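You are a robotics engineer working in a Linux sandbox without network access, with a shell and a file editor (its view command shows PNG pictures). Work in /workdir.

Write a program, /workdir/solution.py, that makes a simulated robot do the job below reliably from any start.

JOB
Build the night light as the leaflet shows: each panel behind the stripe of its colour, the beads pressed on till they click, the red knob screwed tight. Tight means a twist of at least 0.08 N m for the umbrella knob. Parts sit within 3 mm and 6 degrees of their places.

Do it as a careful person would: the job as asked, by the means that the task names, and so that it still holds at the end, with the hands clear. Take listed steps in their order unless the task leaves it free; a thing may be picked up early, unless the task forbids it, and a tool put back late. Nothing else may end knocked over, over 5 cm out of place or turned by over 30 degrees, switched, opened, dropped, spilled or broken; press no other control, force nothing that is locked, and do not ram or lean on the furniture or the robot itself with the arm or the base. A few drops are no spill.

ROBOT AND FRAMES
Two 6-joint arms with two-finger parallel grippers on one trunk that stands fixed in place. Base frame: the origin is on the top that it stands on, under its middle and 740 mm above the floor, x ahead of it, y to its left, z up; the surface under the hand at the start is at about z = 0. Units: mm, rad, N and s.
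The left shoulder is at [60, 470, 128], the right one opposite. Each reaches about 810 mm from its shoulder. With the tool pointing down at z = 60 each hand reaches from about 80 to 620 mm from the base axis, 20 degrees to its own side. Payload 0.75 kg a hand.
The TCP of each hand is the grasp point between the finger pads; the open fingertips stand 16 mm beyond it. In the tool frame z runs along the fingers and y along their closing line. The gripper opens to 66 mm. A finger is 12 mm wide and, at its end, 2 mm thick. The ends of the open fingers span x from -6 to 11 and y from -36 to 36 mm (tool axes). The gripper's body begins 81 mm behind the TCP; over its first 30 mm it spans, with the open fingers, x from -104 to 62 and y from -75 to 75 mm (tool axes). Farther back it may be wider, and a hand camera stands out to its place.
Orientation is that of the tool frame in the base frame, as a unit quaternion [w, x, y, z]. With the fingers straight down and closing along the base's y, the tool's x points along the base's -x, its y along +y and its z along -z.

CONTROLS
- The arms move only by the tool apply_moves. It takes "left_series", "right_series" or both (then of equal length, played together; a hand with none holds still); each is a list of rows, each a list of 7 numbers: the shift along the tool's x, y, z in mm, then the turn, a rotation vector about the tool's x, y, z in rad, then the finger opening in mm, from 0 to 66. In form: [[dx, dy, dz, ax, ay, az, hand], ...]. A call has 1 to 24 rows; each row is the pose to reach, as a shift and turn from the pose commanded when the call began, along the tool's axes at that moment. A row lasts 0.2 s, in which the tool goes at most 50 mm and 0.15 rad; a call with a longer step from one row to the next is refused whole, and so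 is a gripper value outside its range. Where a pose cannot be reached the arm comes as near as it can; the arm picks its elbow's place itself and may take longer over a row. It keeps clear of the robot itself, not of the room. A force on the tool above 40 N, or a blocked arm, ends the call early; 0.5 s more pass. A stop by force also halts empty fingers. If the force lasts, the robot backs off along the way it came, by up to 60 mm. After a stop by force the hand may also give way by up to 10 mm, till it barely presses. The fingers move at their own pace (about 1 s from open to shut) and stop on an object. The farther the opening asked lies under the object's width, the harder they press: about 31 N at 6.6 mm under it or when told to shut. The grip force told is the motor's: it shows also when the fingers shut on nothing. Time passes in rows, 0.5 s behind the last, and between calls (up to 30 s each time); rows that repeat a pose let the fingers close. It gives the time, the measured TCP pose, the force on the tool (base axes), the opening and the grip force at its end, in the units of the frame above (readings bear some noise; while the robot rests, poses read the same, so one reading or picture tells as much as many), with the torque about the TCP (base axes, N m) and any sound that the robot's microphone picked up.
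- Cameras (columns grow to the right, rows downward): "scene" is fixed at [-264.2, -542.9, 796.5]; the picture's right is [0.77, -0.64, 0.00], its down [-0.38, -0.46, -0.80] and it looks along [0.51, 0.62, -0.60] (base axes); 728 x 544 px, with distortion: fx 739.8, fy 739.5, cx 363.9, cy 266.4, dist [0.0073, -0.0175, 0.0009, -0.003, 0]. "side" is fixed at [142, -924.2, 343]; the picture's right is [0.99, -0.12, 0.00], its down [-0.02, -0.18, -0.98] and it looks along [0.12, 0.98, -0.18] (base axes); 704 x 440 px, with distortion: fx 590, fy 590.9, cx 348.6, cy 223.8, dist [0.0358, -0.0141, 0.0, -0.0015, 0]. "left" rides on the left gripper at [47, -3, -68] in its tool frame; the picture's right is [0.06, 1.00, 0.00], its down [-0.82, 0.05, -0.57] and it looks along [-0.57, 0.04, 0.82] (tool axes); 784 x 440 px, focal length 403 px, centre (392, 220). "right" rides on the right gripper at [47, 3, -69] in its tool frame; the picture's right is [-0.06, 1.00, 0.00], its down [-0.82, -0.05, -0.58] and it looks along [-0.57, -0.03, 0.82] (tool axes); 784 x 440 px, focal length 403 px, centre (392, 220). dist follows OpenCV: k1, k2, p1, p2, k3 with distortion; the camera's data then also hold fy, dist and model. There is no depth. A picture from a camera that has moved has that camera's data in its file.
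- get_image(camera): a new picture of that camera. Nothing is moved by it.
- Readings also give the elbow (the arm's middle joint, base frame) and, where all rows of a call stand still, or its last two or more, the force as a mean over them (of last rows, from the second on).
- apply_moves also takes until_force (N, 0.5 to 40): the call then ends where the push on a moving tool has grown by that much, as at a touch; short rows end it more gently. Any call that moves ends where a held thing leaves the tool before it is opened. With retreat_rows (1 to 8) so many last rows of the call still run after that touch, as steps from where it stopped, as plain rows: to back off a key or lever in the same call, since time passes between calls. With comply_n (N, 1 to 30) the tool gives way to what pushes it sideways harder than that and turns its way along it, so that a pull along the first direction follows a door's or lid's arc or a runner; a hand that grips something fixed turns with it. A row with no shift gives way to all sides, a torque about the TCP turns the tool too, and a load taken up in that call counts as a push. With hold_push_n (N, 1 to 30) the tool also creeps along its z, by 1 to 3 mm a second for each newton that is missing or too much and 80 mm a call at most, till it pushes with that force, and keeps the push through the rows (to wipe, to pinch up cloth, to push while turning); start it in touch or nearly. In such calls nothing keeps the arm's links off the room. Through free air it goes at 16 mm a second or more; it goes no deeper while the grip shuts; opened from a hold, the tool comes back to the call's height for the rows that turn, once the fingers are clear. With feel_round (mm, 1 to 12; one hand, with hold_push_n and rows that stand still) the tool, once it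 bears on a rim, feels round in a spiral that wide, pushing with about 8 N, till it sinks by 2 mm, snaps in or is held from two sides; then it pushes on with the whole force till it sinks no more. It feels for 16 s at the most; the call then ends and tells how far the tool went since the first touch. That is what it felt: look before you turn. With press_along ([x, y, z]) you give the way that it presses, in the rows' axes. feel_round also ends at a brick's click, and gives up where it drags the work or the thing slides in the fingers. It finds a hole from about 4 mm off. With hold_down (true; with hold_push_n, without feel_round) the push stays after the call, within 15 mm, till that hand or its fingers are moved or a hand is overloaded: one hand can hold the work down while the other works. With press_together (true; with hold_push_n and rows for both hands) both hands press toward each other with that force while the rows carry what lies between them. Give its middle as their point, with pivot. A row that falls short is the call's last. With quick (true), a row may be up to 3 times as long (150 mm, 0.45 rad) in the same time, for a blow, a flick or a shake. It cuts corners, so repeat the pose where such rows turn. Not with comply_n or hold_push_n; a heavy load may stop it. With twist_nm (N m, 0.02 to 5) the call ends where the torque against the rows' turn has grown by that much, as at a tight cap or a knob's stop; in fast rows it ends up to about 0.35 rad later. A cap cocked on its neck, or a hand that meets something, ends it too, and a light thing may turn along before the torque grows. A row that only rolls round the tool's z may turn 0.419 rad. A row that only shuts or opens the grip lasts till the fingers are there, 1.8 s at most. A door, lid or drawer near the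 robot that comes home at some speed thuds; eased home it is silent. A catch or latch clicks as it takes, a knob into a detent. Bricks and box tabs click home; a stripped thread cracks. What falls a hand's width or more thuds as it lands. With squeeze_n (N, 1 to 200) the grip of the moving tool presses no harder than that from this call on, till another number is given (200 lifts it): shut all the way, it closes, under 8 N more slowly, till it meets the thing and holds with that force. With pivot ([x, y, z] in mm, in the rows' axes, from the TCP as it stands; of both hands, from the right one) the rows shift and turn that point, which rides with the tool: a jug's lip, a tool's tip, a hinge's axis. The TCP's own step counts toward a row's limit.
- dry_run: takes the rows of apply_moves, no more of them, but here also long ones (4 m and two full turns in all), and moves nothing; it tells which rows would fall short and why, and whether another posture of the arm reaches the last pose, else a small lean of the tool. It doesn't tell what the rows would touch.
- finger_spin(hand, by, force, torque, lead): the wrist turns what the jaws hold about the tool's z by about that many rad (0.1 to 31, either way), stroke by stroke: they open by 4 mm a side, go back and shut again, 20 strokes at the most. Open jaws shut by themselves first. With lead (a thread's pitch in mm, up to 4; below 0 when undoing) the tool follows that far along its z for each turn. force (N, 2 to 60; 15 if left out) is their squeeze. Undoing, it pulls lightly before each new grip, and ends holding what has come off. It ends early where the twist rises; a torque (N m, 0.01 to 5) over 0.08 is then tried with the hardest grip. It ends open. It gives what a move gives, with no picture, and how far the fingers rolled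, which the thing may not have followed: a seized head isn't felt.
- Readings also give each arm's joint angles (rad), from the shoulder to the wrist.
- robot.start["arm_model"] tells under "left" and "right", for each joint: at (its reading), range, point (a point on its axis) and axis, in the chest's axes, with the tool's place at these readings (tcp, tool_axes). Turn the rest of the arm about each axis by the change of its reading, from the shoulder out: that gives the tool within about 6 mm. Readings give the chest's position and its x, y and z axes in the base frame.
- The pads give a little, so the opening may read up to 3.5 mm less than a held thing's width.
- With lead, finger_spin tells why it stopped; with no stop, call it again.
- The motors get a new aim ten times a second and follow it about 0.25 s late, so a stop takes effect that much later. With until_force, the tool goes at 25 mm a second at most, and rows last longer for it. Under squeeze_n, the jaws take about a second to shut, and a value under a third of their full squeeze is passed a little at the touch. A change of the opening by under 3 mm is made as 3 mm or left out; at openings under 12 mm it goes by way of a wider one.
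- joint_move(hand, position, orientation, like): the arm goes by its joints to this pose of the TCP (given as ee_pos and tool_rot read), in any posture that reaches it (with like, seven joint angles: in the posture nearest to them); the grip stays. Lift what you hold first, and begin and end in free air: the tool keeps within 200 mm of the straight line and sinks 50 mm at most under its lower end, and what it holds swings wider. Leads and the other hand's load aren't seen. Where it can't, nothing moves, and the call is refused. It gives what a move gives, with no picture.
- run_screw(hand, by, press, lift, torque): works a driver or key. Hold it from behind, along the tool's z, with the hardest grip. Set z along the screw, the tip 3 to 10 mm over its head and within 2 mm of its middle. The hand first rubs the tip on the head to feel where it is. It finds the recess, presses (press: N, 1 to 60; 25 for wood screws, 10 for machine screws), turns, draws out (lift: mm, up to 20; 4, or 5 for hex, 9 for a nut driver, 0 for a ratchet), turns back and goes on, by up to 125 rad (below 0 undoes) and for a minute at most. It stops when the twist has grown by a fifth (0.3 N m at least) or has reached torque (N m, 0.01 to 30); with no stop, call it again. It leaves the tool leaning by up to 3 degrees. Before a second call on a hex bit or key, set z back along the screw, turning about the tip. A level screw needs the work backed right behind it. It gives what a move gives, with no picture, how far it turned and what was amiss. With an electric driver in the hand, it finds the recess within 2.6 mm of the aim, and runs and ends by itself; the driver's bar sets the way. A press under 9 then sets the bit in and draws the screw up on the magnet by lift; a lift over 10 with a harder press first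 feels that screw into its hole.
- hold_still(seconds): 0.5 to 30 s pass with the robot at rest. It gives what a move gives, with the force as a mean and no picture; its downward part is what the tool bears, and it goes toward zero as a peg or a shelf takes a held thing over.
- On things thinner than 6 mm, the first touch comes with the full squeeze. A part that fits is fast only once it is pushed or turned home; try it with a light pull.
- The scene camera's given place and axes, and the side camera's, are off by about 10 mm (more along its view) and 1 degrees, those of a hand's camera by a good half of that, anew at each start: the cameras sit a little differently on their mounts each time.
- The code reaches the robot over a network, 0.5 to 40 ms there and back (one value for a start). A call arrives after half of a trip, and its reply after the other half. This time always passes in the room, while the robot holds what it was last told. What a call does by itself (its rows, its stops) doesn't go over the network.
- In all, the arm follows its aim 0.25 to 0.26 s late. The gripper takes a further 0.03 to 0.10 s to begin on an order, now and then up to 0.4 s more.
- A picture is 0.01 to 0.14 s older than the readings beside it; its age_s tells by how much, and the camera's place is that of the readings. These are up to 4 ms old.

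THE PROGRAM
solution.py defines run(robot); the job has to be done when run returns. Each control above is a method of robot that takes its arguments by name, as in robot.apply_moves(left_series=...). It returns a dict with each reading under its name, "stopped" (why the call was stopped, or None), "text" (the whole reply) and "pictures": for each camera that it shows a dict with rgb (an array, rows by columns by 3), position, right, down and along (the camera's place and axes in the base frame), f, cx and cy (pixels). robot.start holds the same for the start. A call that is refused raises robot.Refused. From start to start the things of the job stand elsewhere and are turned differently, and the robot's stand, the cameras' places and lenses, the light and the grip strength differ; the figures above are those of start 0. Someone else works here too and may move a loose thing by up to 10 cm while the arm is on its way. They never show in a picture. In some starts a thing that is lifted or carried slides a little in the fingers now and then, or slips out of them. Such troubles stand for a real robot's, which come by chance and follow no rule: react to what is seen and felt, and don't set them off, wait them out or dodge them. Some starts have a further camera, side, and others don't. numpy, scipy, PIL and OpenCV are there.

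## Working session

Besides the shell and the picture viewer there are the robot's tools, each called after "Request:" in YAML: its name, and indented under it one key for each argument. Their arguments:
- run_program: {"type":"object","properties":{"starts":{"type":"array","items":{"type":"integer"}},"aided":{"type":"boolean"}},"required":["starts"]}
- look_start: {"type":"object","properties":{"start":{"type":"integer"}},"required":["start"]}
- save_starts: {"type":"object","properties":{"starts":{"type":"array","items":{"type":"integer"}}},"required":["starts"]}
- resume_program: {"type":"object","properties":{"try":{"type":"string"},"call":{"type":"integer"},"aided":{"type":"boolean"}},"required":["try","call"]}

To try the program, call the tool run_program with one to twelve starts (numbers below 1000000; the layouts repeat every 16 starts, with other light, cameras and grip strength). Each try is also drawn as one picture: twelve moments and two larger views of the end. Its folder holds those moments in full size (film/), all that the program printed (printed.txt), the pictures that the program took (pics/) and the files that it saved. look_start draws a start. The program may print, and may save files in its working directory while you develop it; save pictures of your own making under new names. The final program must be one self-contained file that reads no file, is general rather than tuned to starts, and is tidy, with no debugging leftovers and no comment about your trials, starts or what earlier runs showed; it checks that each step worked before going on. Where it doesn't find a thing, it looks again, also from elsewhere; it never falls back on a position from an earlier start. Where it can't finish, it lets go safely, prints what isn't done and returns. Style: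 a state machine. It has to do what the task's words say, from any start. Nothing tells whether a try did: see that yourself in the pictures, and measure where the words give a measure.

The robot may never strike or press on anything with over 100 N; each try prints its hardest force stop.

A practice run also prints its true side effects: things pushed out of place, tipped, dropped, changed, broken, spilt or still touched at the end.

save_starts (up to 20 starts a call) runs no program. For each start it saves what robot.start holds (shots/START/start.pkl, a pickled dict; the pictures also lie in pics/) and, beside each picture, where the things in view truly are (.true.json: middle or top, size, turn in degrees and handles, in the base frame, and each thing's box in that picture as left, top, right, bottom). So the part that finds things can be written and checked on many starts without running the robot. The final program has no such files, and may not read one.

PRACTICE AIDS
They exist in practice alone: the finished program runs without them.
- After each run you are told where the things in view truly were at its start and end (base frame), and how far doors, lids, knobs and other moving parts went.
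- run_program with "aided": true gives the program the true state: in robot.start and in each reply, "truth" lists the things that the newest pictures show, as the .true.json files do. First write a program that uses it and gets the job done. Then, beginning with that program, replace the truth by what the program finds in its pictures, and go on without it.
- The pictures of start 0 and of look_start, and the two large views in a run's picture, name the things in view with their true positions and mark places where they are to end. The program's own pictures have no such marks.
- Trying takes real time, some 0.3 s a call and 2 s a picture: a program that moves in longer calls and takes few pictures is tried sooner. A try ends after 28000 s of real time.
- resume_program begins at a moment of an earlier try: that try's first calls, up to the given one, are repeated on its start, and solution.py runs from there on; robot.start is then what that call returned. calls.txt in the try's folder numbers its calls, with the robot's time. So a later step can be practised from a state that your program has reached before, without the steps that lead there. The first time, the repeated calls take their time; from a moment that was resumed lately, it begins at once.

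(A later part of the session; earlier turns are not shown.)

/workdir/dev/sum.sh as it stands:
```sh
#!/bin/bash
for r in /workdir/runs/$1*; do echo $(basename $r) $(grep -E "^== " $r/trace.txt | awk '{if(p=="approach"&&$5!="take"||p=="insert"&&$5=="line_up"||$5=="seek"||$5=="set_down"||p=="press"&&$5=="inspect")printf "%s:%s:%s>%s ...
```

Request:
run_program:
  starts: [109,110,111,112,113,114,115,116,117,118,119,120]

```text
start 109: the program ran to its end; ended at 803 s after 560 calls; force stops 0; side effects: none; picture: runs/034_start109/film.png
truly, at the start (base frame, mm): battery light middle [118.0, 90.0, 21.0], turned -102.0 degrees; corner post middle [222.0, 315.0, 64.0], turned -90.0 degrees; corner post middle [274.0, 315.0, 64.0], turned -90.0 degrees; corner post middle [326.0, 315.0, 64.0], turned -90.0 degrees; corner post middle [378.0, 315.0, 64.0], turned -90.0 degrees; side panel middle [321.0, 410.0, 48.0], turned -90.0 degrees; side panel middle [237.0, 410.0, 48.0], turned -90.0 degrees; side panel middle [363.0, 410.0, 48.0], turned -90.0 degrees; side panel middle [279.0, 410.0, 48.0], turned -90.0 degrees; roof plate middle [334.0, 5.0, 15.0], turned -107.0 degrees; cap bead middle [110.0, 261.0, 9.0], turned 42.0 degrees; cap bead middle [180.0, 282.0, 9.0], turned 27.0 degrees; cap bead middle [156.0, 209.0, 9.0], turned -70.0 degrees; cap bead middle [195.0, 229.0, 9.0], turned -119.0 degrees; umbrella knob middle [199.0, 49.0, 18.0], turned -153.0 degrees; paint case middle [310.0, -445.0, 26.0], turned -90.0 degrees
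truly, at the end (base frame, mm): battery light middle [300.0, 184.0, 26.0], turned -72.0 degrees; corner post middle [343.0, 226.0, 66.0], turned -90.0 degrees; corner post middle [259.0, 228.0, 66.0], turned -91.0 degrees; corner post middle [257.0, 144.0, 66.0], turned -91.0 degrees; corner post middle [341.0, 142.0, 66.0], turned -91.0 degrees; side panel middle [342.0, 183.0, 63.0], turned 88.0 degrees; side panel middle [301.0, 227.0, 63.0], turned -2.0 degrees; side panel middle [298.0, 143.0, 63.0], turned -2.0 degrees; side panel middle [258.0, 186.0, 63.0], turned -92.0 degrees; roof plate middle [300.0, 185.0, 123.0], turned -92.0 degrees; cap bead middle [343.0, 226.0, 123.0], turned 72.0 degrees; cap bead middle [257.0, 144.0, 123.0], turned 105.0 degrees; cap bead middle [259.0, 228.0, 123.0], turned -37.0 degrees; cap bead middle [341.0, 142.0, 123.0], turned -116.0 degrees; umbrella knob middle [300.0, 185.0, 147.0], turned -123.0 degrees; paint case middle [310.0, -445.0, 26.0], turned -90.0 degrees
bead, insert: the part has shifted in the fingers
bead, insert: the part has shifted in the fingers
The night light is built.
left 0 calls 560 sim 802.5 real 1173

start 110: the program ran to its end; ended at 771 s after 540 calls; force stops 0; side effects: none; picture: runs/034_start110/film.png
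truly, at the start (base frame, mm): battery light middle [164.0, 52.0, 21.0], turned 84.0 degrees; corner post middle [222.0, 315.0, 64.0], turned -90.0 degrees; corner post middle [274.0, 315.0, 64.0], turned -90.0 degrees; corner post middle [326.0, 315.0, 64.0], turned -90.0 degrees; corner post middle [378.0, 315.0, 64.0], turned -90.0 degrees; side panel middle [321.0, 410.0, 48.0], turned -90.0 degrees; side panel middle [237.0, 410.0, 48.0], turned -90.0 degrees; side panel middle [363.0, 410.0, 48.0], turned -90.0 degrees; side panel middle [279.0, 410.0, 48.0], turned -90.0 degrees; roof plate middle [337.0, -57.0, 15.0], turned -115.0 degrees; cap bead middle [133.0, 271.0, 9.0], turned -143.0 degrees; cap bead middle [178.0, 335.0, 9.0], turned -163.0 degrees; cap bead middle [189.0, 254.0, 9.0], turned -42.0 degrees; cap bead middle [263.0, 66.0, 9.0], turned -108.0 degrees; umbrella knob middle [101.0, 82.0, 18.0], turned 8.0 degrees; paint case middle [310.0, -445.0, 26.0], turned -90.0 degrees
truly, at the end (base frame, mm): battery light middle [300.0, 186.0, 26.0], turned 111.0 degrees; corner post middle [343.0, 226.0, 66.0], turned -89.0 degrees; corner post middle [259.0, 228.0, 66.0], turned -90.0 degrees; corner post middle [257.0, 144.0, 66.0], turned -91.0 degrees; corner post middle [341.0, 142.0, 66.0], turned -91.0 degrees; side panel middle [342.0, 183.0, 63.0], turned -92.0 degrees; side panel middle [301.0, 227.0, 63.0], turned -2.0 degrees; side panel middle [299.0, 143.0, 63.0], turned -2.0 degrees; side panel middle [258.0, 185.0, 63.0], turned -92.0 degrees; roof plate middle [300.0, 185.0, 123.0], turned -91.0 degrees; cap bead middle [343.0, 226.0, 123.0], turned -112.0 degrees; cap bead middle [257.0, 144.0, 123.0], turned -180.0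 degrees; cap bead middle [341.0, 142.0, 123.0], turned -31.0 degrees; cap bead middle [259.0, 228.0, 123.0], turned -94.0 degrees; umbrella knob middle [300.0, 185.0, 147.0], turned 74.0 degrees; paint case middle [310.0, -445.0, 26.0], turned -90.0 degrees
The night light is built.
left 0 calls 540 sim 770.6 real 1141

start 111: the program ran to its end; ended at 802 s after 564 calls; force stops 0; side effects: none; picture: runs/034_start111/film.png
truly, at the start (base frame, mm): battery light middle [131.0, 175.0, 21.0], turned -53.0 degrees; corner post middle [222.0, 315.0, 64.0], turned -90.0 degrees; corner post middle [274.0, 315.0, 64.0], turned -90.0 degrees; corner post middle [326.0, 315.0, 64.0], turned -90.0 degrees; corner post middle [378.0, 315.0, 64.0], turned -90.0 degrees; side panel middle [321.0, 410.0, 48.0], turned -90.0 degrees; side panel middle [237.0, 410.0, 48.0], turned -90.0 degrees; side panel middle [363.0, 410.0, 48.0], turned -90.0 degrees; side panel middle [279.0, 410.0, 48.0], turned -90.0 degrees; roof plate middle [365.0, -27.0, 15.0], turned 67.0 degrees; cap bead middle [158.0, 304.0, 9.0], turned -77.0 degrees; cap bead middle [186.0, 249.0, 9.0], turned -109.0 degrees; cap bead middle [202.0, 165.0, 9.0], turned -96.0 degrees; cap bead middle [263.0, 81.0, 9.0], turned 7.0 degrees; umbrella knob middle [193.0, 65.0, 18.0], turned 151.0 degrees; paint case middle [310.0, -445.0, 26.0], turned -90.0 degrees
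truly, at the end (base frame, mm): battery light middle [300.0, 184.0, 26.0], turned -26.0 degrees; corner post middle [343.0, 226.0, 66.0], turned -90.0 degrees; corner post middle [259.0, 227.0, 66.0], turned -91.0 degrees; corner post middle [257.0, 144.0, 66.0], turned -91.0 degrees; corner post middle [341.0, 142.0, 66.0], turned -91.0 degrees; side panel middle [342.0, 183.0, 63.0], turned 88.0 degrees; side panel middle [301.0, 227.0, 63.0], turned 179.0 degrees; side panel middle [300.0, 143.0, 63.0], turned -2.0 degrees; side panel middle [258.0, 186.0, 63.0], turned -91.0 degrees; roof plate middle [300.0, 185.0, 123.0], turned 89.0 degrees; cap bead middle [343.0, 226.0, 123.0], turned -48.0 degrees; cap bead middle [259.0, 227.0, 123.0], turned -33.0 degrees; cap bead middle [341.0, 142.0, 123.0], turned -97.0 degrees; cap bead middle [257.0, 144.0, 123.0], turned 22.0 degrees; umbrella knob middle [301.0, 185.0, 147.0], turned 179.0 degrees; paint case middle [310.0, -445.0, 26.0], turned -90.0 degrees
The night light is built.
left 0 calls 564 sim 801.5 real 1173

start 112: the program ran to its end; ended at 786 s after 567 calls; force stops 0; side effects: none; picture: runs/034_start112/film.png
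truly, at the start (base frame, mm): battery light middle [147.0, 48.0, 21.0], turned -29.0 degrees; corner post middle [222.0, 315.0, 64.0], turned -90.0 degrees; corner post middle [274.0, 315.0, 64.0], turned -90.0 degrees; corner post middle [326.0, 315.0, 64.0], turned -90.0 degrees; corner post middle [378.0, 315.0, 64.0], turned -90.0 degrees; side panel middle [321.0, 410.0, 48.0], turned -90.0 degrees; side panel middle [237.0, 410.0, 48.0], turned -90.0 degrees; side panel middle [363.0, 410.0, 48.0], turned -90.0 degrees; side panel middle [279.0, 410.0, 48.0], turned -90.0 degrees; roof plate middle [434.0, -50.0, 15.0], turned 43.0 degrees; cap bead middle [99.0, 237.0, 9.0], turned -3.0 degrees; cap bead middle [157.0, 247.0, 9.0], turned -117.0 degrees; cap bead middle [152.0, 171.0, 9.0], turned -55.0 degrees; cap bead middle [269.0, 21.0, 9.0], turned -111.0 degrees; umbrella knob middle [258.0, -86.0, 18.0], turned -98.0 degrees; paint case middle [310.0, -445.0, 26.0], turned -90.0 degrees
truly, at the end (base frame, mm): battery light middle [300.0, 186.0, 26.0], turned 5.0 degrees; corner post middle [343.0, 226.0, 66.0], turned -91.0 degrees; corner post middle [259.0, 228.0, 66.0], turned -91.0 degrees; corner post middle [257.0, 144.0, 66.0], turned -91.0 degrees; corner post middle [341.0, 142.0, 66.0], turned -91.0 degrees; side panel middle [342.0, 184.0, 63.0], turned 89.0 degrees; side panel middle [301.0, 227.0, 63.0], turned -2.0 degrees; side panel middle [299.0, 143.0, 63.0], turned -1.0 degrees; side panel middle [258.0, 186.0, 63.0], turned -91.0 degrees; roof plate middle [300.0, 185.0, 123.0], turned 90.0 degrees; cap bead middle [259.0, 228.0, 123.0], turned 25.0 degrees; cap bead middle [341.0, 142.0, 123.0], turned -28.0 degrees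; cap bead middle [257.0, 144.0, 123.0], turned -40.0 degrees; cap bead middle [343.0, 226.0, 123.0], turned -99.0 degrees; umbrella knob middle [300.0, 185.0, 147.0], turned -91.0 degrees; paint case middle [310.0, -445.0, 26.0], turned -90.0 degrees
green panel, take: the part has shifted in the fingers
The night light is built.
left 0 calls 567 sim 785.6 real 1144

start 113: the program ran to its end; ended at 828 s after 542 calls; force stops 0; side effects: none; picture: runs/034_start113/film.png
truly, at the start (base frame, mm): battery light middle [105.0, 133.0, 21.0], turned 27.0 degrees; corner post middle [222.0, 315.0, 64.0], turned -90.0 degrees; corner post middle [274.0, 315.0, 64.0], turned -90.0 degrees; corner post middle [326.0, 315.0, 64.0], turned -90.0 degrees; corner post middle [378.0, 315.0, 64.0], turned -90.0 degrees; side panel middle [321.0, 410.0, 48.0], turned -90.0 degrees; side panel middle [237.0, 410.0, 48.0], turned -90.0 degrees; side panel middle [363.0, 410.0, 48.0], turned -90.0 degrees; side panel middle [279.0, 410.0, 48.0], turned -90.0 degrees; roof plate middle [386.0, -17.0, 15.0], turned 90.0 degrees; cap bead middle [155.0, 296.0, 9.0], turned -121.0 degrees; cap bead middle [178.0, 250.0, 9.0], turned 36.0 degrees; cap bead middle [182.0, 87.0, 9.0], turned -100.0 degrees; cap bead middle [165.0, 202.0, 9.0], turned 27.0 degrees; umbrella knob middle [161.0, -38.0, 18.0], turned -102.0 degrees; paint case middle [310.0, -445.0, 26.0], turned -90.0 degrees
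truly, at the end (base frame, mm): battery light middle [300.0, 185.0, 26.0], turned 69.0 degrees; corner post middle [343.0, 226.0, 66.0], turned -91.0 degrees; corner post middle [259.0, 228.0, 66.0], turned -90.0 degrees; corner post middle [257.0, 144.0, 66.0], turned -91.0 degrees; corner post middle [341.0, 142.0, 66.0], turned -91.0 degrees; side panel middle [342.0, 184.0, 63.0], turned 88.0 degrees; side panel middle [302.0, 227.0, 63.0], turned -2.0 degrees; side panel middle [300.0, 143.0, 63.0], turned -2.0 degrees; side panel middle [258.0, 186.0, 63.0], turned -92.0 degrees; roof plate middle [300.0, 185.0, 123.0], turned 88.0 degrees; cap bead middle [343.0, 226.0, 123.0], turned -93.0 degrees; cap bead middle [257.0, 144.0, 123.0], turned 151.0 degrees; cap bead middle [341.0, 142.0, 123.0], turned -87.0 degrees; cap bead middle [259.0, 228.0, 123.0], turned 100.0 degrees; umbrella knob middle [300.0, 185.0, 147.0], turned -77.0 degrees; paint case middle [310.0, -445.0, 26.0], turned -90.0 degrees
bead, take: the part is not between the fingers
The night light is built.
left 0 calls 542 sim 828.2 real 1156

start 114: the program ran to its end; ended at 820 s after 551 calls; force stops 0; side effects: none; picture: runs/034_start114/film.png
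truly, at the start (base frame, mm): battery light middle [209.0, 111.0, 21.0], turned 148.0 degrees; corner post middle [222.0, 365.0, 64.0], turned -90.0 degrees; corner post middle [274.0, 365.0, 64.0], turned -90.0 degrees; corner post middle [326.0, 365.0, 64.0], turned -90.0 degrees; corner post middle [378.0, 365.0, 64.0], turned -90.0 degrees; side panel middle [321.0, 460.0, 48.0], turned -90.0 degrees; side panel middle [237.0, 460.0, 48.0], turned -90.0 degrees; side panel middle [363.0, 460.0, 48.0], turned -90.0 degrees; side panel middle [279.0, 460.0, 48.0], turned -90.0 degrees; roof plate middle [350.0, 13.0, 15.0], turned 24.0 degrees; cap bead middle [127.0, 343.0, 9.0], turned 121.0 degrees; cap bead middle [196.0, 266.0, 9.0], turned -102.0 degrees; cap bead middle [145.0, 197.0, 9.0], turned -96.0 degrees; cap bead middle [140.0, 259.0, 9.0], turned 72.0 degrees; umbrella knob middle [136.0, 40.0, 18.0], turned -103.0 degrees; paint case middle [310.0, -395.0, 26.0], turned -90.0 degrees
truly, at the end (base frame, mm): battery light middle [299.0, 235.0, 26.0], turned 178.0 degrees; corner post middle [343.0, 276.0, 66.0], turned -91.0 degrees; corner post middle [259.0, 278.0, 66.0], turned -91.0 degrees; corner post middle [257.0, 194.0, 66.0], turned -91.0 degrees; corner post middle [341.0, 192.0, 66.0], turned -91.0 degrees; side panel middle [342.0, 233.0, 63.0], turned 88.0 degrees; side panel middle [301.0, 277.0, 63.0], turned -2.0 degrees; side panel middle [299.0, 193.0, 63.0], turned 178.0 degrees; side panel middle [258.0, 235.0, 63.0], turned -91.0 degrees; roof plate middle [300.0, 234.0, 123.0], turned -1.0 degrees; cap bead middle [257.0, 194.0, 123.0], turned 135.0 degrees; cap bead middle [341.0, 192.0, 123.0], turned -88.0 degrees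; cap bead middle [343.0, 276.0, 123.0], turned -53.0 degrees; cap bead middle [259.0, 278.0, 123.0], turned 102.0 degrees; umbrella knob middle [300.0, 234.0, 147.0], turned -122.0 degrees; paint case middle [310.0, -395.0, 26.0], turned -90.0 degrees
The night light is built.
left 0 calls 551 sim 819.6 real 1124

start 115: the program ran to its end; ended at 929 s after 554 calls; force stops 0; side effects: none; picture: runs/034_start115/film.png
truly, at the start (base frame, mm): battery light middle [137.0, 156.0, 21.0], turned -86.0 degrees; corner post middle [222.0, 315.0, 64.0], turned -90.0 degrees; corner post middle [274.0, 315.0, 64.0], turned -90.0 degrees; corner post middle [326.0, 315.0, 64.0], turned -90.0 degrees; corner post middle [378.0, 315.0, 64.0], turned -90.0 degrees; side panel middle [321.0, 410.0, 48.0], turned -90.0 degrees; side panel middle [237.0, 410.0, 48.0], turned -90.0 degrees; side panel middle [363.0, 410.0, 48.0], turned -90.0 degrees; side panel middle [279.0, 410.0, 48.0], turned -90.0 degrees; roof plate middle [360.0, -39.0, 15.0], turned -38.0 degrees; cap bead middle [138.0, 293.0, 9.0], turned 159.0 degrees; cap bead middle [176.0, 253.0, 9.0], turned -82.0 degrees; cap bead middle [183.0, 148.0, 9.0], turned -63.0 degrees; cap bead middle [184.0, 105.0, 9.0], turned -95.0 degrees; umbrella knob middle [223.0, 37.0, 18.0], turned -109.0 degrees; paint case middle [310.0, -445.0, 26.0], turned -90.0 degrees
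truly, at the end (base frame, mm): battery light middle [301.0, 185.0, 26.0], turned -59.0 degrees; corner post middle [343.0, 226.0, 66.0], turned -91.0 degrees; corner post middle [259.0, 228.0, 66.0], turned -91.0 degrees; corner post middle [258.0, 143.0, 66.0], turned -90.0 degrees; corner post middle [341.0, 142.0, 66.0], turned -91.0 degrees; side panel middle [342.0, 183.0, 63.0], turned 88.0 degrees; side panel middle [301.0, 227.0, 63.0], turned -2.0 degrees; side panel middle [299.0, 143.0, 63.0], turned -1.0 degrees; side panel middle [258.0, 185.0, 63.0], turned -91.0 degrees; roof plate middle [300.0, 185.0, 123.0], turned -1.0 degrees; cap bead middle [343.0, 226.0, 123.0], turned -172.0 degrees; cap bead middle [259.0, 228.0, 123.0], turned -77.0 degrees; cap bead middle [341.0, 142.0, 123.0], turned -3.0 degrees; cap bead middle [258.0, 143.0, 123.0], turned -82.0 degrees; umbrella knob middle [300.0, 185.0, 147.0], turned -91.0 degrees; paint case middle [310.0, -445.0, 26.0], turned -90.0 degrees
The night light is built.
left 0 calls 554 sim 928.8 real 1207

start 116: the program ran to its end; ended at 868 s after 560 calls; force stops 0; side effects: none; picture: runs/034_start116/film.png
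truly, at the start (base frame, mm): battery light middle [107.0, 82.0, 21.0], turned -42.0 degrees; corner post middle [222.0, 315.0, 64.0], turned -90.0 degrees; corner post middle [274.0, 315.0, 64.0], turned -90.0 degrees; corner post middle [326.0, 315.0, 64.0], turned -90.0 degrees; corner post middle [378.0, 315.0, 64.0], turned -90.0 degrees; side panel middle [321.0, 410.0, 48.0], turned -90.0 degrees; side panel middle [237.0, 410.0, 48.0], turned -90.0 degrees; side panel middle [363.0, 410.0, 48.0], turned -90.0 degrees; side panel middle [279.0, 410.0, 48.0], turned -90.0 degrees; roof plate middle [355.0, -53.0, 15.0], turned -103.0 degrees; cap bead middle [162.0, 251.0, 9.0], turned -113.0 degrees; cap bead middle [152.0, 144.0, 9.0], turned 88.0 degrees; cap bead middle [293.0, 78.0, 9.0], turned -87.0 degrees; cap bead middle [177.0, 61.0, 9.0], turned -84.0 degrees; umbrella knob middle [208.0, 6.0, 18.0], turned -100.0 degrees; paint case middle [310.0, -445.0, 26.0], turned -90.0 degrees
truly, at the end (base frame, mm): battery light middle [301.0, 185.0, 26.0], turned -4.0 degrees; corner post middle [343.0, 226.0, 66.0], turned -90.0 degrees; corner post middle [259.0, 228.0, 66.0], turned -91.0 degrees; corner post middle [258.0, 144.0, 66.0], turned -92.0 degrees; corner post middle [342.0, 143.0, 66.0], turned -91.0 degrees; side panel middle [342.0, 185.0, 63.0], turned 89.0 degrees; side panel middle [301.0, 227.0, 63.0], turned -1.0 degrees; side panel middle [300.0, 143.0, 63.0], turned -1.0 degrees; side panel middle [258.0, 187.0, 63.0], turned -91.0 degrees; roof plate middle [300.0, 185.0, 123.0], turned -92.0 degrees; cap bead middle [258.0, 144.0, 123.0], turned -42.0 degrees; cap bead middle [343.0, 226.0, 123.0], turned 118.0 degrees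; cap bead middle [342.0, 143.0, 123.0], turned -87.0 degrees; cap bead middle [259.0, 228.0, 123.0], turned -70.0 degrees; umbrella knob middle [300.0, 185.0, 147.0], turned -76.0 degrees; paint case middle [310.0, -445.0, 26.0], turned -90.0 degrees
The night light is built.
left 0 calls 560 sim 868.0 real 1195

start 117: the program ran to its end; ended at 915 s after 574 calls; force stops 0; side effects: none; picture: runs/034_start117/film.png
truly, at the start (base frame, mm): battery light middle [142.0, 75.0, 21.0], turned -85.0 degrees; corner post middle [222.0, 315.0, 64.0], turned -90.0 degrees; corner post middle [274.0, 315.0, 64.0], turned -90.0 degrees; corner post middle [326.0, 315.0, 64.0], turned -90.0 degrees; corner post middle [378.0, 315.0, 64.0], turned -90.0 degrees; side panel middle [321.0, 410.0, 48.0], turned -90.0 degrees; side panel middle [237.0, 410.0, 48.0], turned -90.0 degrees; side panel middle [363.0, 410.0, 48.0], turned -90.0 degrees; side panel middle [279.0, 410.0, 48.0], turned -90.0 degrees; roof plate middle [476.0, -53.0, 15.0], turned -103.0 degrees; cap bead middle [138.0, 249.0, 9.0], turned -83.0 degrees; cap bead middle [177.0, 236.0, 9.0], turned -61.0 degrees; cap bead middle [148.0, 165.0, 9.0], turned 156.0 degrees; cap bead middle [268.0, 71.0, 9.0], turned -82.0 degrees; umbrella knob middle [225.0, -12.0, 18.0], turned 126.0 degrees; paint case middle [310.0, -445.0, 26.0], turned -90.0 degrees
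truly, at the end (base frame, mm): battery light middle [300.0, 185.0, 26.0], turned -56.0 degrees; corner post middle [343.0, 226.0, 66.0], turned -91.0 degrees; corner post middle [259.0, 227.0, 66.0], turned -91.0 degrees; corner post middle [257.0, 143.0, 66.0], turned -90.0 degrees; corner post middle [342.0, 142.0, 66.0], turned -91.0 degrees; side panel middle [342.0, 183.0, 63.0], turned 89.0 degrees; side panel middle [300.0, 142.0, 63.0], turned 179.0 degrees; side panel middle [258.0, 185.0, 63.0], turned -91.0 degrees; roof plate middle [300.0, 185.0, 123.0], turned -91.0 degrees; cap bead middle [259.0, 227.0, 123.0], turned -49.0 degrees; cap bead middle [257.0, 143.0, 123.0], turned 14.0 degrees; cap bead middle [343.0, 226.0, 123.0], turned -177.0 degrees; cap bead middle [342.0, 142.0, 123.0], turned -68.0 degrees; umbrella knob middle [300.0, 185.0, 147.0], turned 148.0 degrees; paint case middle [310.0, -445.0, 26.0], turned -90.0 degrees; night light base middle [300.0, 185.0, 9.0], turned -91.0 degrees
bead, insert: the part has shifted in the fingers
The night light is built.
left 0 calls 574 sim 915.0 real 1215

start 118: the program ran to its end; ended at 799 s after 562 calls; force stops 0; side effects: none; picture: runs/034_start118/film.png
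truly, at the start (base frame, mm): battery light middle [135.0, 112.0, 21.0], turned -79.0 degrees; corner post middle [222.0, 315.0, 64.0], turned -90.0 degrees; corner post middle [274.0, 315.0, 64.0], turned -90.0 degrees; corner post middle [326.0, 315.0, 64.0], turned -90.0 degrees; corner post middle [378.0, 315.0, 64.0], turned -90.0 degrees; side panel middle [321.0, 410.0, 48.0], turned -90.0 degrees; side panel middle [237.0, 410.0, 48.0], turned -90.0 degrees; side panel middle [363.0, 410.0, 48.0], turned -90.0 degrees; side panel middle [279.0, 410.0, 48.0], turned -90.0 degrees; roof plate middle [313.0, -85.0, 15.0], turned -80.0 degrees; cap bead middle [139.0, 195.0, 9.0], turned 108.0 degrees; cap bead middle [157.0, 231.0, 9.0], turned 12.0 degrees; cap bead middle [294.0, 48.0, 9.0], turned -105.0 degrees; cap bead middle [205.0, 39.0, 9.0], turned -70.0 degrees; umbrella knob middle [144.0, 32.0, 18.0], turned 157.0 degrees; paint case middle [310.0, -445.0, 26.0], turned -90.0 degrees
truly, at the end (base frame, mm): battery light middle [300.0, 185.0, 26.0], turned -57.0 degrees; corner post middle [343.0, 226.0, 66.0], turned -91.0 degrees; corner post middle [259.0, 228.0, 66.0], turned -91.0 degrees; corner post middle [257.0, 144.0, 66.0], turned -91.0 degrees; corner post middle [341.0, 142.0, 66.0], turned -91.0 degrees; side panel middle [342.0, 184.0, 63.0], turned 88.0 degrees; side panel middle [301.0, 227.0, 63.0], turned 178.0 degrees; side panel middle [298.0, 143.0, 63.0], turned 178.0 degrees; side panel middle [258.0, 187.0, 63.0], turned -92.0 degrees; roof plate middle [300.0, 185.0, 123.0], turned -92.0 degrees; cap bead middle [343.0, 226.0, 123.0], turned 137.0 degrees; cap bead middle [257.0, 144.0, 123.0], turned 27.0 degrees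; cap bead middle [341.0, 142.0, 123.0], turned -89.0 degrees; cap bead middle [259.0, 228.0, 123.0], turned -57.0 degrees; umbrella knob middle [300.0, 185.0, 147.0], turned -168.0 degrees; paint case middle [310.0, -445.0, 26.0], turned -90.0 degrees
green panel, bring: the part has shifted in the fingers
The night light is built.
left 0 calls 562 sim 798.6 real 1134

start 119: the program ran to its end; ended at 846 s after 541 calls; force stops 0; side effects: none; picture: runs/034_start119/film.png
truly, at the start (base frame, mm): battery light middle [125.0, 131.0, 21.0], turned -89.0 degrees; corner post middle [222.0, 315.0, 64.0], turned -90.0 degrees; corner post middle [274.0, 315.0, 64.0], turned -90.0 degrees; corner post middle [326.0, 315.0, 64.0], turned -90.0 degrees; corner post middle [378.0, 315.0, 64.0], turned -90.0 degrees; side panel middle [321.0, 410.0, 48.0], turned -90.0 degrees; side panel middle [237.0, 410.0, 48.0], turned -90.0 degrees; side panel middle [363.0, 410.0, 48.0], turned -90.0 degrees; side panel middle [279.0, 410.0, 48.0], turned -90.0 degrees; roof plate middle [446.0, -35.0, 15.0], turned -154.0 degrees; cap bead middle [188.0, 392.0, 9.0], turned 152.0 degrees; cap bead middle [149.0, 198.0, 9.0], turned -128.0 degrees; cap bead middle [159.0, 254.0, 9.0], turned -93.0 degrees; cap bead middle [268.0, 15.0, 9.0], turned -110.0 degrees; umbrella knob middle [130.0, 54.0, 18.0], turned -81.0 degrees; paint case middle [310.0, -445.0, 26.0], turned -90.0 degrees
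truly, at the end (base frame, mm): battery light middle [299.0, 186.0, 26.0], turned -58.0 degrees; corner post middle [342.0, 227.0, 66.0], turned -90.0 degrees; corner post middle [258.0, 228.0, 66.0], turned -91.0 degrees; corner post middle [257.0, 144.0, 66.0], turned -90.0 degrees; corner post middle [341.0, 143.0, 66.0], turned -89.0 degrees; side panel middle [342.0, 185.0, 63.0], turned 89.0 degrees; side panel middle [300.0, 227.0, 63.0], turned 179.0 degrees; side panel middle [299.0, 144.0, 63.0], turned -1.0 degrees; side panel middle [257.0, 186.0, 63.0], turned -91.0 degrees; roof plate middle [299.0, 185.0, 123.0], turned 180.0 degrees; cap bead middle [258.0, 228.0, 123.0], turned 136.0 degrees; cap bead middle [257.0, 144.0, 123.0], turned -112.0 degrees; cap bead middle [341.0, 143.0, 123.0], turned -77.0 degrees; cap bead middle [342.0, 227.0, 123.0], turned -80.0 degrees; umbrella knob middle [299.0, 185.0, 147.0], turned -60.0 degrees; paint case middle [310.0, -445.0, 26.0], turned -90.0 degrees
The night light is built.
left 0 calls 541 sim 846.0 real 1143

start 120: the program ran to its end; ended at 778 s after 526 calls; force stops 0; side effects: none; picture: runs/034_start120/film.png
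truly, at the start (base frame, mm): battery light middle [153.0, 63.0, 21.0], turned -114.0 degrees; corner post middle [222.0, 315.0, 64.0], turned -90.0 degrees; corner post middle [274.0, 315.0, 64.0], turned -90.0 degrees; corner post middle [326.0, 315.0, 64.0], turned -90.0 degrees; corner post middle [378.0, 315.0, 64.0], turned -90.0 degrees; side panel middle [321.0, 410.0, 48.0], turned -90.0 degrees; side panel middle [237.0, 410.0, 48.0], turned -90.0 degrees; side panel middle [363.0, 410.0, 48.0], turned -90.0 degrees; side panel middle [279.0, 410.0, 48.0], turned -90.0 degrees; roof plate middle [470.0, -54.0, 15.0], turned -176.0 degrees; cap bead middle [86.0, 279.0, 9.0], turned 115.0 degrees; cap bead middle [162.0, 242.0, 9.0], turned -73.0 degrees; cap bead middle [162.0, 176.0, 9.0], turned -123.0 degrees; cap bead middle [263.0, 10.0, 9.0], turned 86.0 degrees; umbrella knob middle [217.0, -48.0, 18.0], turned -70.0 degrees; night light base middle [300.0, 185.0, 9.0], turned -90.0 degrees
truly, at the end (base frame, mm): battery light middle [300.0, 186.0, 26.0], turned -83.0 degrees; corner post middle [343.0, 226.0, 66.0], turned -91.0 degrees; corner post middle [259.0, 228.0, 66.0], turned -91.0 degrees; corner post middle [257.0, 144.0, 66.0], turned -91.0 degrees; corner post middle [341.0, 142.0, 66.0], turned -91.0 degrees; side panel middle [302.0, 227.0, 63.0], turned -2.0 degrees; side panel middle [299.0, 143.0, 63.0], turned -2.0 degrees; side panel middle [258.0, 186.0, 63.0], turned -92.0 degrees; roof plate middle [301.0, 185.0, 123.0], turned 178.0 degrees; cap bead middle [259.0, 228.0, 123.0], turned 143.0 degrees; cap bead middle [341.0, 142.0, 123.0], turned 16.0 degrees; cap bead middle [257.0, 144.0, 123.0], turned -48.0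 degrees; cap bead middle [343.0, 226.0, 123.0], turned 113.0 degrees; umbrella knob middle [301.0, 185.0, 147.0], turned -47.0 degrees; paint case middle [310.0, -445.0, 26.0], turned -90.0 degrees; night light base middle [300.0, 185.0, 9.0], turned -91.0 degrees
The night light is built.
left 0 calls 526 sim 777.7 real 1077
```

```bash
cd /workdir/dev && sh sum.sh 034; grep -n "shifted\|not between" ../runs/034_start{109,117,113}/trace.txt; ls ../runs/034_start117/film | head -20; cat brief.sh
```

```text
034_start109 spins 4
034_start110 450:bead:approach>choose 496:knob:bring>set_down spins 3
034_start111 519:knob:bring>set_down spins 3
034_start112 35:light:approach>choose 517:knob:bring>set_down spins 4
034_start113 463:bead:choose>seek spins 4
034_start114 spins 4
034_start115 405:bead:approach>choose spins 5
034_start116 232:green:insert>line_up spins 4
034_start117 spins 5
034_start118 spins 4
034_start119 spins 5
034_start120 spins 4
../runs/034_start109/trace.txt:938:  >> bead, insert: the part has shifted in the fingers
../runs/034_start109/trace.txt:1046:  >> bead, insert: the part has shifted in the fingers
../runs/034_start117/trace.txt:900:  >> bead, insert: the part has shifted in the fingers
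../runs/034_start113/trace.txt:881:  >> bead, take: the part is not between the fingers
00_0s.png
01_25s.png
02_72s.png
03_107s.png
04_135s.png
05_171s.png
06_217s.png
07_277s.png
08_344s.png
09_481s.png
10_702s.png
11_915s.png
#!/bin/bash
# brief.sh run from to : trace between calls, without in-hand fits that changed nothing
awk -v a=$2 -v b=$3 '/^== /{n=$2} n>=a && n<b{print}' /workdir/runs/$1*/trace.txt | grep -v -e 'fit#[0-9]* sway' | cut -c1-${4:-175}
```

View /workdir/runs/034_start117/film.png

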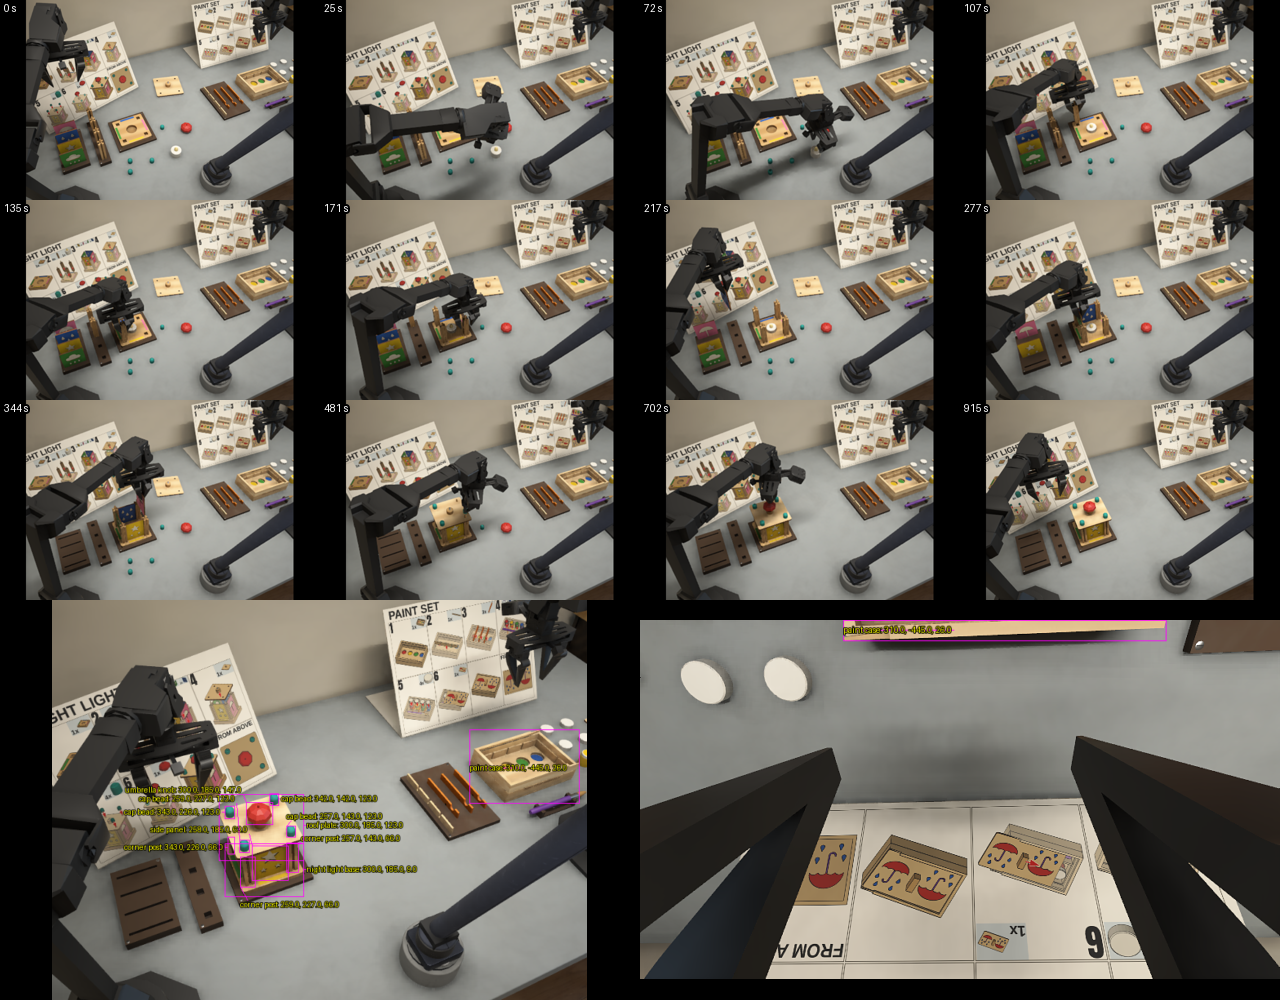

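```bash
cd /workdir/dev && sed -n 918,960p ../runs/034_start109/trace.txt | cut -c1-190; echo ......; sed -n 882,915p ../runs/034_start117/trace.txt | cut -c1-190
```

```text
    fit#431 locate_held bead v1 s0.91 n45 [ 0.02  0.04  0.1  -0.24  0.01 -0.02]
    fit#431 within roof v1 s0.96 n101 [ 0.17 -0.07  0.01 -0.16 -0.04  0.11]
== 431 t=454 real=705 line_up bead 2
  move#432 line_up x2 to [251.3 143.9 153.6] err [-0.92  0.55 -0.49 -0.02 -0.06  0.03] F [-0.9 -1.2  2.8] gap 15.0 off [-0.9   0.55 18.51]
  move#433 line_up x2 to [251.3 143.9 148.1] err [-0.4  -0.24  0.12 -0.05 -0.21 -0.1 ] F [ 0.1 -0.2  2.7] gap 15.0 off [-0.32 -0.26 13.62]
    fit#434 locate_held bead v1 s0.96 n45 [ 0.01  0.01  0.01 -0.07  0.   -0.01]
    fit#434 locate_held bead v1 s0.96 n45 [ 0.01  0.01  0.03 -0.16  0.   -0.01]
    fit#434 within roof v1 s0.98 n95 [-0.37  0.28 -0.43 -0.13 -0.05  0.04]
== 434 t=456 real=707 insert bead 2
  move#435 lower_to x2 to [251.  143.5 141.1] err [-0.17 -0.1   3.67 -0.42 -0.38 -0.16] F [-1.   0.4  9.9] gap 15.0 off [-0.02 -0.25 10.65]
    fit#436 locate_held bead v1 s0.89 n46 [-0.01 -0.01 -0.   -0.27 -0.01 -0.05]
    fit#436 locate_held bead v1 s0.93 n45 [-0.01 -0.02 -0.01 -0.72 -0.04 -0.18]
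    fit#436 within roof v1 s0.96 n91 [-0.67 -0.3   0.03 -0.02 -0.08  0.5 ]
  move#437 lower_to7 x1 to [251.8 142.4 141.6] err [-0.   -0.72  2.07  0.05 -0.41 -0.36] F [-1.8  4.4  8.3] gap 15.0 off [ 0.18 -0.71  9.08]
    fit#438 locate_held bead v1 s0.43 n44 [-0.01 -0.03 -0.01 -0.09 -0.   -0.02]
    fit#438 locate_held bead v1 s0.41 n44 [-0.01 -0.03 -0.04 -0.36 -0.   -0.06]
    fit#438 locate_held bead v1 s0.41 n46 [-0.16  0.01  0.22 -2.83 -1.97 -0.51]
    fit#438 locate_held bead v1 s0.70 n43 [-0.15 -0.03  0.09 -1.48 -3.35 -0.33]
    fit#438 locate_held bead v1 s0.81 n52 [ 0.01 -0.13 -0.08  0.04  0.26 -0.16]
    fit#438 locate_held bead v1 s0.62 n42 [-0.15 -0.11 -0.08 -0.88  0.14 -0.4 ]
  >> bead, insert: the part has shifted in the fingers
== 438 t=458 real=713 recover bead 2
  move#440 get_clear x3 to [251.9 141.6 168.7] err [-0.3  -0.21  0.1   0.11  0.06 -0.02] F [ 1.1 -1.2 -2.7] gap 14.8
    fit#441 locate_held bead v1 s0.78 n50 [ 0.    0.03 -0.   -0.09  0.   -0.04]
    fit#441 locate_held bead v1 s0.78 n51 [ 0.    0.03  0.   -0.47  0.   -0.37]
    fit#441 locate_held bead v1 s0.86 n43 [ 0.13  0.05 -0.15 -1.09  0.28 -0.31]
    fit#441 locate_held bead v1 s0.78 n51 [ 0.04  0.04 -0.23 -0.4   0.51 -0.3 ]
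    fit#441 locate_held bead v1 s0.78 n51 [ 0.04  0.04 -0.23 -0.4   0.51 -0.3 ]
    fit#441 locate_held bead v1 s0.78 n51 [ 0.04  0.04 -0.23 -0.4   0.51 -0.3 ]
== 441 t=460 real=718 bring bead 2
  move#442 travel x2 to [251.6 141.2 159.1] err [ 0.08 -0.67 -0.95 -0.29  0.15 -0.3 ] F [-2.7  6.1 -1.5] gap 14.8 off [ 0.05 -0.78 24.01]
    fit#444 locate_held bead v1 s0.82 n51 [ 0.   -0.01 -0.   -0.1  -0.   -0.04]
    fit#444 locate_held bead v1 s0.82 n51 [ 0.   -0.01 -0.   -0.3  -0.   -0.32]
    fit#444 locate_held bead v1 s0.82 n51 [ 0.07 -0.02 -0.1  -0.3  -0.09 -0.31]
    fit#444 locate_held bead v1 s0.86 n50 [ 0.09 -0.02 -0.14 -0.06  0.98 -0.13]
    fit#444 locate_held bead v1 s0.86 n50 [ 0.09 -0.02 -0.14 -0.06  0.98 -0.13]
    fit#444 locate_held bead v1 s0.86 n50 [ 0.09 -0.02 -0.14 -0.06  0.98 -0.13]
    fit#444 within roof v1 s0.97 n115 [ 0.1   0.25 -0.32 -0.12 -0.05 -0.39]
== 444 t=462 real=722 line_up bead 2
  move#445 line_up x1 to [251.1 141.5 152.7] err [-0.53 -0.44 -0.01 -0.17 -0.01 -0.18] F [-0.2 -0.4  2.5] gap 14.8 off [-0.5  -0.51 18.97]
  move#446 line_up x2 to [251.1 141.5 147.2] err [-0.29 -0.63 -0.94  0.17  0.09 -0.2 ] F [-1.3  1.2  0.1] gap 14.8 off [-0.3  -0.58 12.57]
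    fit#447 locate_held bead v1 s0.84 n51 [-0.   -0.01 -0.   -0.08  0.   -0.04]
    fit#447 locate_held bead v1 s0.95 n42 [ 0.01  0.03  0.   -0.92  0.02 -0.31]
......
    fit#418 locate_held bead v1 s0.87 n45 [ 0.08 -0.   -0.17 -0.11 -0.12  0.01]
    fit#418 locate_held bead v1 s0.87 n45 [ 0.08 -0.   -0.17 -0.11 -0.12  0.01]
    fit#418 locate_held bead v1 s0.87 n45 [ 0.08 -0.   -0.17 -0.11 -0.12  0.01]
    fit#418 within roof v1 s0.81 n119 [ 0.14 -0.11  0.09 -0.14 -0.07 -0.03]
    fit#418 within roof v1 s0.81 n119 [ 0.14 -0.11  0.09 -0.14 -0.07 -0.03]
== 418 t=442 real=673 insert bead 1
  move#419 lower_to x2 to [258.7 227.6 141.6] err [ 0.21 -0.62  3.04 -0.19 -0.4  -0.06] F [ 0.4 -1.3 11.8] gap 15.2 off [ 0.36 -0.69 10.02]
    fit#420 locate_held bead v1 s0.96 n45 [-0.02 -0.03 -0.01 -0.19 -0.    0.  ]
    fit#420 locate_held bead v1 s0.96 n45 [-0.01 -0.03 -0.06 -0.42 -0.01  0.  ]
    fit#420 within roof v1 s0.51 n117 [ 0.03 -0.24  0.86 -0.04  0.   -0.76]
    fit#420 within roof v1 s0.73 n117 [ 0.08 -0.05  0.5  -0.16 -0.17  0.09]
  move#421 lower_to7 x1 to [259.6 226.8 142. ] err [-0.35  0.18  0.84 -0.12 -0.16 -0.14] F [-1.2  0.9  9.1] gap 15.2 off [-0.28  0.14  7.83]
    fit#422 locate_held bead v1 s0.20 n45 [-0.01 -0.02 -0.01  0.01 -0.    0.  ]
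    fit#422 locate_held bead v1 s0.27 n45 [-0.02 -0.03 -0.12  1.06 -0.    0.04]
    fit#422 locate_held bead v1 s0.42 n43 [-0.24  0.05 -0.31 -0.29 -0.55  0.02]
    fit#422 locate_held bead v1 s0.48 n44 [ 0.06  0.06  0.51 -0.84 -1.77  0.03]
    fit#422 locate_held bead v1 s0.77 n44 [-0.12  0.01 -0.21 -0.91 -1.07 -0.16]
    fit#422 locate_held bead v1 s0.84 n44 [ 0.13 -0.   -0.43 -0.89  0.6  -0.21]
  >> bead, insert: the part has shifted in the fingers
== 422 t=444 real=678 recover bead 1
  move#424 get_clear x3 to [258.6 228.3 163.8] err [-0.2  -0.12  0.39 -0.06  0.03  0.02] F [ 0.8 -0.4 -3.3] gap 14.9
    fit#425 locate_held bead v1 s0.88 n43 [ 0.    0.   -0.   -0.02 -0.   -0.01]
    fit#425 locate_held bead v1 s0.88 n43 [ 0.01  0.   -0.01 -0.07 -0.01 -0.03]
    fit#425 locate_held bead v1 s1.00 n44 [ 0.24 -0.02 -0.33 -0.17 -0.55 -0.06]
== 425 t=446 real=682 bring bead 1
  move#426 travel x2 to [260.2 224.9 158.3] err [-0.56 -0.74  0.8  -0.32 -0.16  0.09] F [-3.1  5.  -2.3] gap 14.9 off [-0.52 -0.84 25.77]
    fit#428 locate_held bead v1 s0.93 n44 [ 0.    0.   -0.    0.01 -0.    0.  ]
    fit#428 locate_held bead v1 s0.93 n43 [ 0.01 -0.   -0.02  0.06 -0.   -0.01]
    fit#428 within roof v1 s0.88 n92 [ 0.31  0.68  0.34 -0.1  -0.08  0.06]
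    fit#428 within roof v1 s0.88 n92 [ 0.31 -0.12  0.34 -0.1  -0.08  0.06]
== 428 t=449 real=686 line_up bead 1
  move#429 line_up x2 to [259.5 225.2 152.1] err [ 0.7  -0.03 -0.48  0.06 -0.    0.05] F [ 0.3 -1.   3. ] gap 14.9 off [ 0.69 -0.01 18.53]
  move#430 line_up x2 to [259.5 225.2 146.6] err [ 0.42  0.01 -0.59  0.13  0.1   0.02] F [0.8 0.4 3.5] gap 14.9 off [ 0.39  0.05 12.93]
    fit#431 locate_held bead v1 s0.95 n44 [ 0.   -0.01 -0.01 -0.04  0.   -0.01]
```

```bash
cd /workdir/dev && sed -n 866,900p ../runs/034_start113/trace.txt | cut -c1-190
```

```text
  move#381 tamp4 x1 to [346.1 222.2 146.8] err [ 0.64 -0.14  0.12  0.08  0.03  0.02] F [0.  0.  7.8] gap 0.0
  move#382 tamp14 x1 to [346.1 222.2 146.8] err [ 0.74 -0.24 -0.08  0.08  0.04  0.12] F [ 1.  -0.3 15.1] gap 0.0
  !! 383 apply_moves None heard: snap
  move#383 tamp19 x1 to [346.1 222.2 146.8] err [ 0.65 -0.13 -1.17 -0.08 -0.01  0.12] F [ 1.7 -1.1 18.3] gap 0.0
  move#384 tamp x4 to [346.1 222.2 174.8] err [ 0.42 -0.46 -0.3   0.01 -0.06  0.07] F [ 0.4 -0.8 -4. ] gap 0.0
== 384 t=412 real=633 advance bead 0
== 384 t=412 real=634 choose bead 1
== 384 t=412 real=635 approach bead 1
  move#385 travel x13 to [181.8  73.9  61.9] err [ 0.48  0.63 -0.53  0.16  0.22  0.21] F [-0.4 -1.2  2.4] gap 35.2
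    fit#387 locate bead v1 s0.71 n48 [-0.6   0.08  0.13  0.07  0.01  0.  ]
    fit#387 locate bead v1 s0.71 n48 [-0.6   0.08  0.13  0.07  0.01  0.  ]
    fit#387 locate bead v1 s0.71 n48 [-0.59  0.1   0.16  0.08  0.01  0.  ]
== 387 t=418 real=640 take bead 1
  move#388 take x3 to [182.8  79.8  27.5] err [ 0.49 -0.21 -0.2  -0.04 -0.16 -0.03] F [ 0.3 -1.2  1.7] gap 35.2
    fit#389 refit bead v1 s0.01 n68 [-0.51  0.28  0.   -0.   -0.    0.  ]
  >> bead, take: the part is not between the fingers
== 389 t=419 real=642 recover bead 1
  move#390 get_clear x3 to [182.4  75.6  52.3] err [ 0.   -0.39  1.25  0.05 -0.01 -0.15] F [ 1.  -0.8 -4.1] gap 35.2
== 390 t=421 real=643 choose bead 1
== 390 t=421 real=644 approach bead 1
  move#391 travel x12 to [156.4 197.   62.2] err [-0.62 -0.33  0.41 -0.2  -0.05  0.12] F [ 1.7 -5.8 -0.1] gap 35.2
    fit#393 locate bead v1 s0.62 n48 [-0.64  0.17 -0.66  0.04 -0.01 -0.  ]
    fit#393 locate bead v1 s0.62 n48 [-0.64  0.17 -0.66  0.04 -0.01 -0.  ]
    fit#393 locate bead v1 s0.62 n48 [-0.64  0.17 -0.66  0.04 -0.01 -0.  ]
== 393 t=426 real=649 take bead 1
  move#394 take x3 to [161.6 198.9  27.1] err [-0.04 -0.79  0.76 -0.04  0.31 -0.04] F [ 0.1 -0.4  2.8] gap 35.2
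    fit#395 refit bead v1 s0.65 n68 [ 0.3  -0.35 -1.14  0.    0.05 -0.  ]
  move#396 take x2 to [163.  198.9  20.1] err [-0.07 -0.72  0.27  0.02  0.03 -0.18] F [-1.  -1.6  3.7] gap 35.2
    fit#397 refit bead v1 s0.62 n68 [-0.11  0.34 -0.64 -0.01 -0.01 -0.  ]
    fit#399 locate_held bead v1 s0.57 n51 [-0.    0.   -0.   -0.12  0.   -0.02]
    fit#399 locate_held bead v1 s0.58 n52 [-0.   -0.03  0.01 -0.23  0.01 -0.11]
    fit#399 locate_held bead v1 s0.60 n52 [-0.1  -0.04  0.19 -0.12  0.22 -0.07]
    fit#399 locate_held bead v1 s0.65 n52 [-0.18 -0.07  0.03  0.34  1.07 -0.07]
    fit#399 locate_held bead v1 s0.65 n52 [-0.18 -0.07  0.03  0.34  1.07 -0.07]
    fit#399 locate_held bead v1 s0.65 n52 [-0.18 -0.07  0.03  0.34  1.07 -0.07]
```

```bash
cd /workdir/dev && cat show.py | head -50; sed -n 896,918p ../runs/034_start109/trace.txt | cut -c1-170
```

```text
# show.py RUN n n ... [c=x0,y0,x1,y1] [s=scale] [raw] [cols=N]
from S import *
r=Run(sys.argv[1]); A=sys.argv[2:]; o=dict(a.split('=') for a in A if '=' in a); crop=[int(x) for x in o['c'].split(',')] if 'c' in o else None; ims=[]
for n in [int(a) for a in A if a.isdigit()]:
    v=r.view(n); last={}
    for f in r.fits(n): last[(f['name'],tuple((f['pose'][:2,3]/25).round()))]=f
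    B=[(shape_of(f),v.hand@inv(f['hand'])@f['pose'],[Body(b.shape,v.hand@inv(f['hand'])@b.pose) for b in others_of(f)]) for f in last.values() ]
    for bodies in ([[]] if 'raw' in A else [[],B] if 'both' in A else [B]):
        im=overlay(v,bodies,float(o.get('s',1)),crop,float(o.get('g',.7))); cv2.putText(im,str(n),(4,18),0,.6,(255,255,0),2); ims.append(im)
sheet(ims,int(o.get('cols',min(len(ims),max(1,1600//ims[0].shape[1])))))
    fit#420 locate bead v1 s0.72 n68 [-0.35  0.31 -0.03 -0.01  0.02  0.  ]
== 420 t=443 real=689 take bead 2
  move#421 take x3 to [166.9 286.1  27.8] err [ 0.16 -0.26 -0.21 -0.03 -0.06 -0.  ] F [ 0.3 -0.3  2.4] gap 35.0
    fit#422 refit bead v1 s0.60 n68 [ 0.42 -0.09 -0.49  0.01  0.02 -0.  ]
  move#423 take x2 to [168.5 286.1  20.7] err [-0.   -0.38  0.08 -0.14  0.11  0.03] F [-0.5 -1.   2.9] gap 35.0
    fit#424 refit bead v1 s0.60 n68 [-0.19 -0.13 -0.4   0.02  0.01  0.  ]
    fit#426 locate_held bead v1 s0.63 n46 [ 0.04  0.04  0.03  0.1  -0.    0.02]
    fit#426 locate_held bead v1 s0.69 n48 [ 0.02 -0.11  0.14  2.03 -0.02  0.41]
    fit#426 locate_held bead v1 s0.67 n48 [-0.02 -0.09  0.26  1.98 -0.47  0.44]
    fit#426 locate_held bead v1 s0.72 n47 [-0.08 -0.06  0.1   1.93 -0.81  0.41]
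    fit#426 locate_held bead v1 s0.72 n47 [-0.08 -0.06  0.1   1.93 -0.81  0.41]
    fit#426 locate_held bead v1 s0.72 n47 [-0.08 -0.06  0.1   1.93 -0.81  0.41]
  move#427 get_clear x2 to [168.5 286.3  42.1] err [-0.61 -1.54 -0.88 -0.15 -0.15  0.2 ] F [ 0.3  0.  -3.6] gap 15.0
    fit#428 locate_held bead v1 s0.79 n47 [ 0.02  0.11  0.01 -0.45 -0.   -0.08]
    fit#428 locate_held bead v1 s0.87 n45 [ 0.01  0.11  0.07 -1.4  -0.01 -0.28]
    fit#428 locate_held bead v1 s0.84 n44 [-0.02  0.12  0.14 -1.44 -0.15 -0.24]
    fit#428 locate_held bead v1 s0.86 n43 [-0.05  0.12 -0.09 -1.48  0.41 -0.21]
    fit#428 locate_held bead v1 s0.86 n43 [-0.05  0.12 -0.09 -1.48  0.41 -0.21]
    fit#428 locate_held bead v1 s0.86 n43 [-0.05  0.12 -0.09 -1.48  0.41 -0.21]
== 428 t=447 real=696 bring bead 2
  move#429 travel x22 to [251.1 143.8 159.9] err [-0.88 -0.02 -0.14  0.02  0.08 -0.39] F [-2.3  4.7 -1.7] gap 15.0 off [-0.88 -0.03 24.86]
    fit#431 locate_held bead v1 s0.91 n45 [ 0.04  0.04  0.03 -0.1   0.   -0.02]
    fit#431 locate_held bead v1 s0.91 n45 [ 0.02  0.04  0.1  -0.24  0.01 -0.02]
```

```bash
cd /workdir/dev && python3 show.py 034_start109 434 436 438 441 both c=290,130,500,330 s=1.9 cols=4 && cp v/a.png v/b.png 2>/dev/null; ls v/a.png ../v/a.png 2>/dev/null
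```

```text
../v/a.png
```

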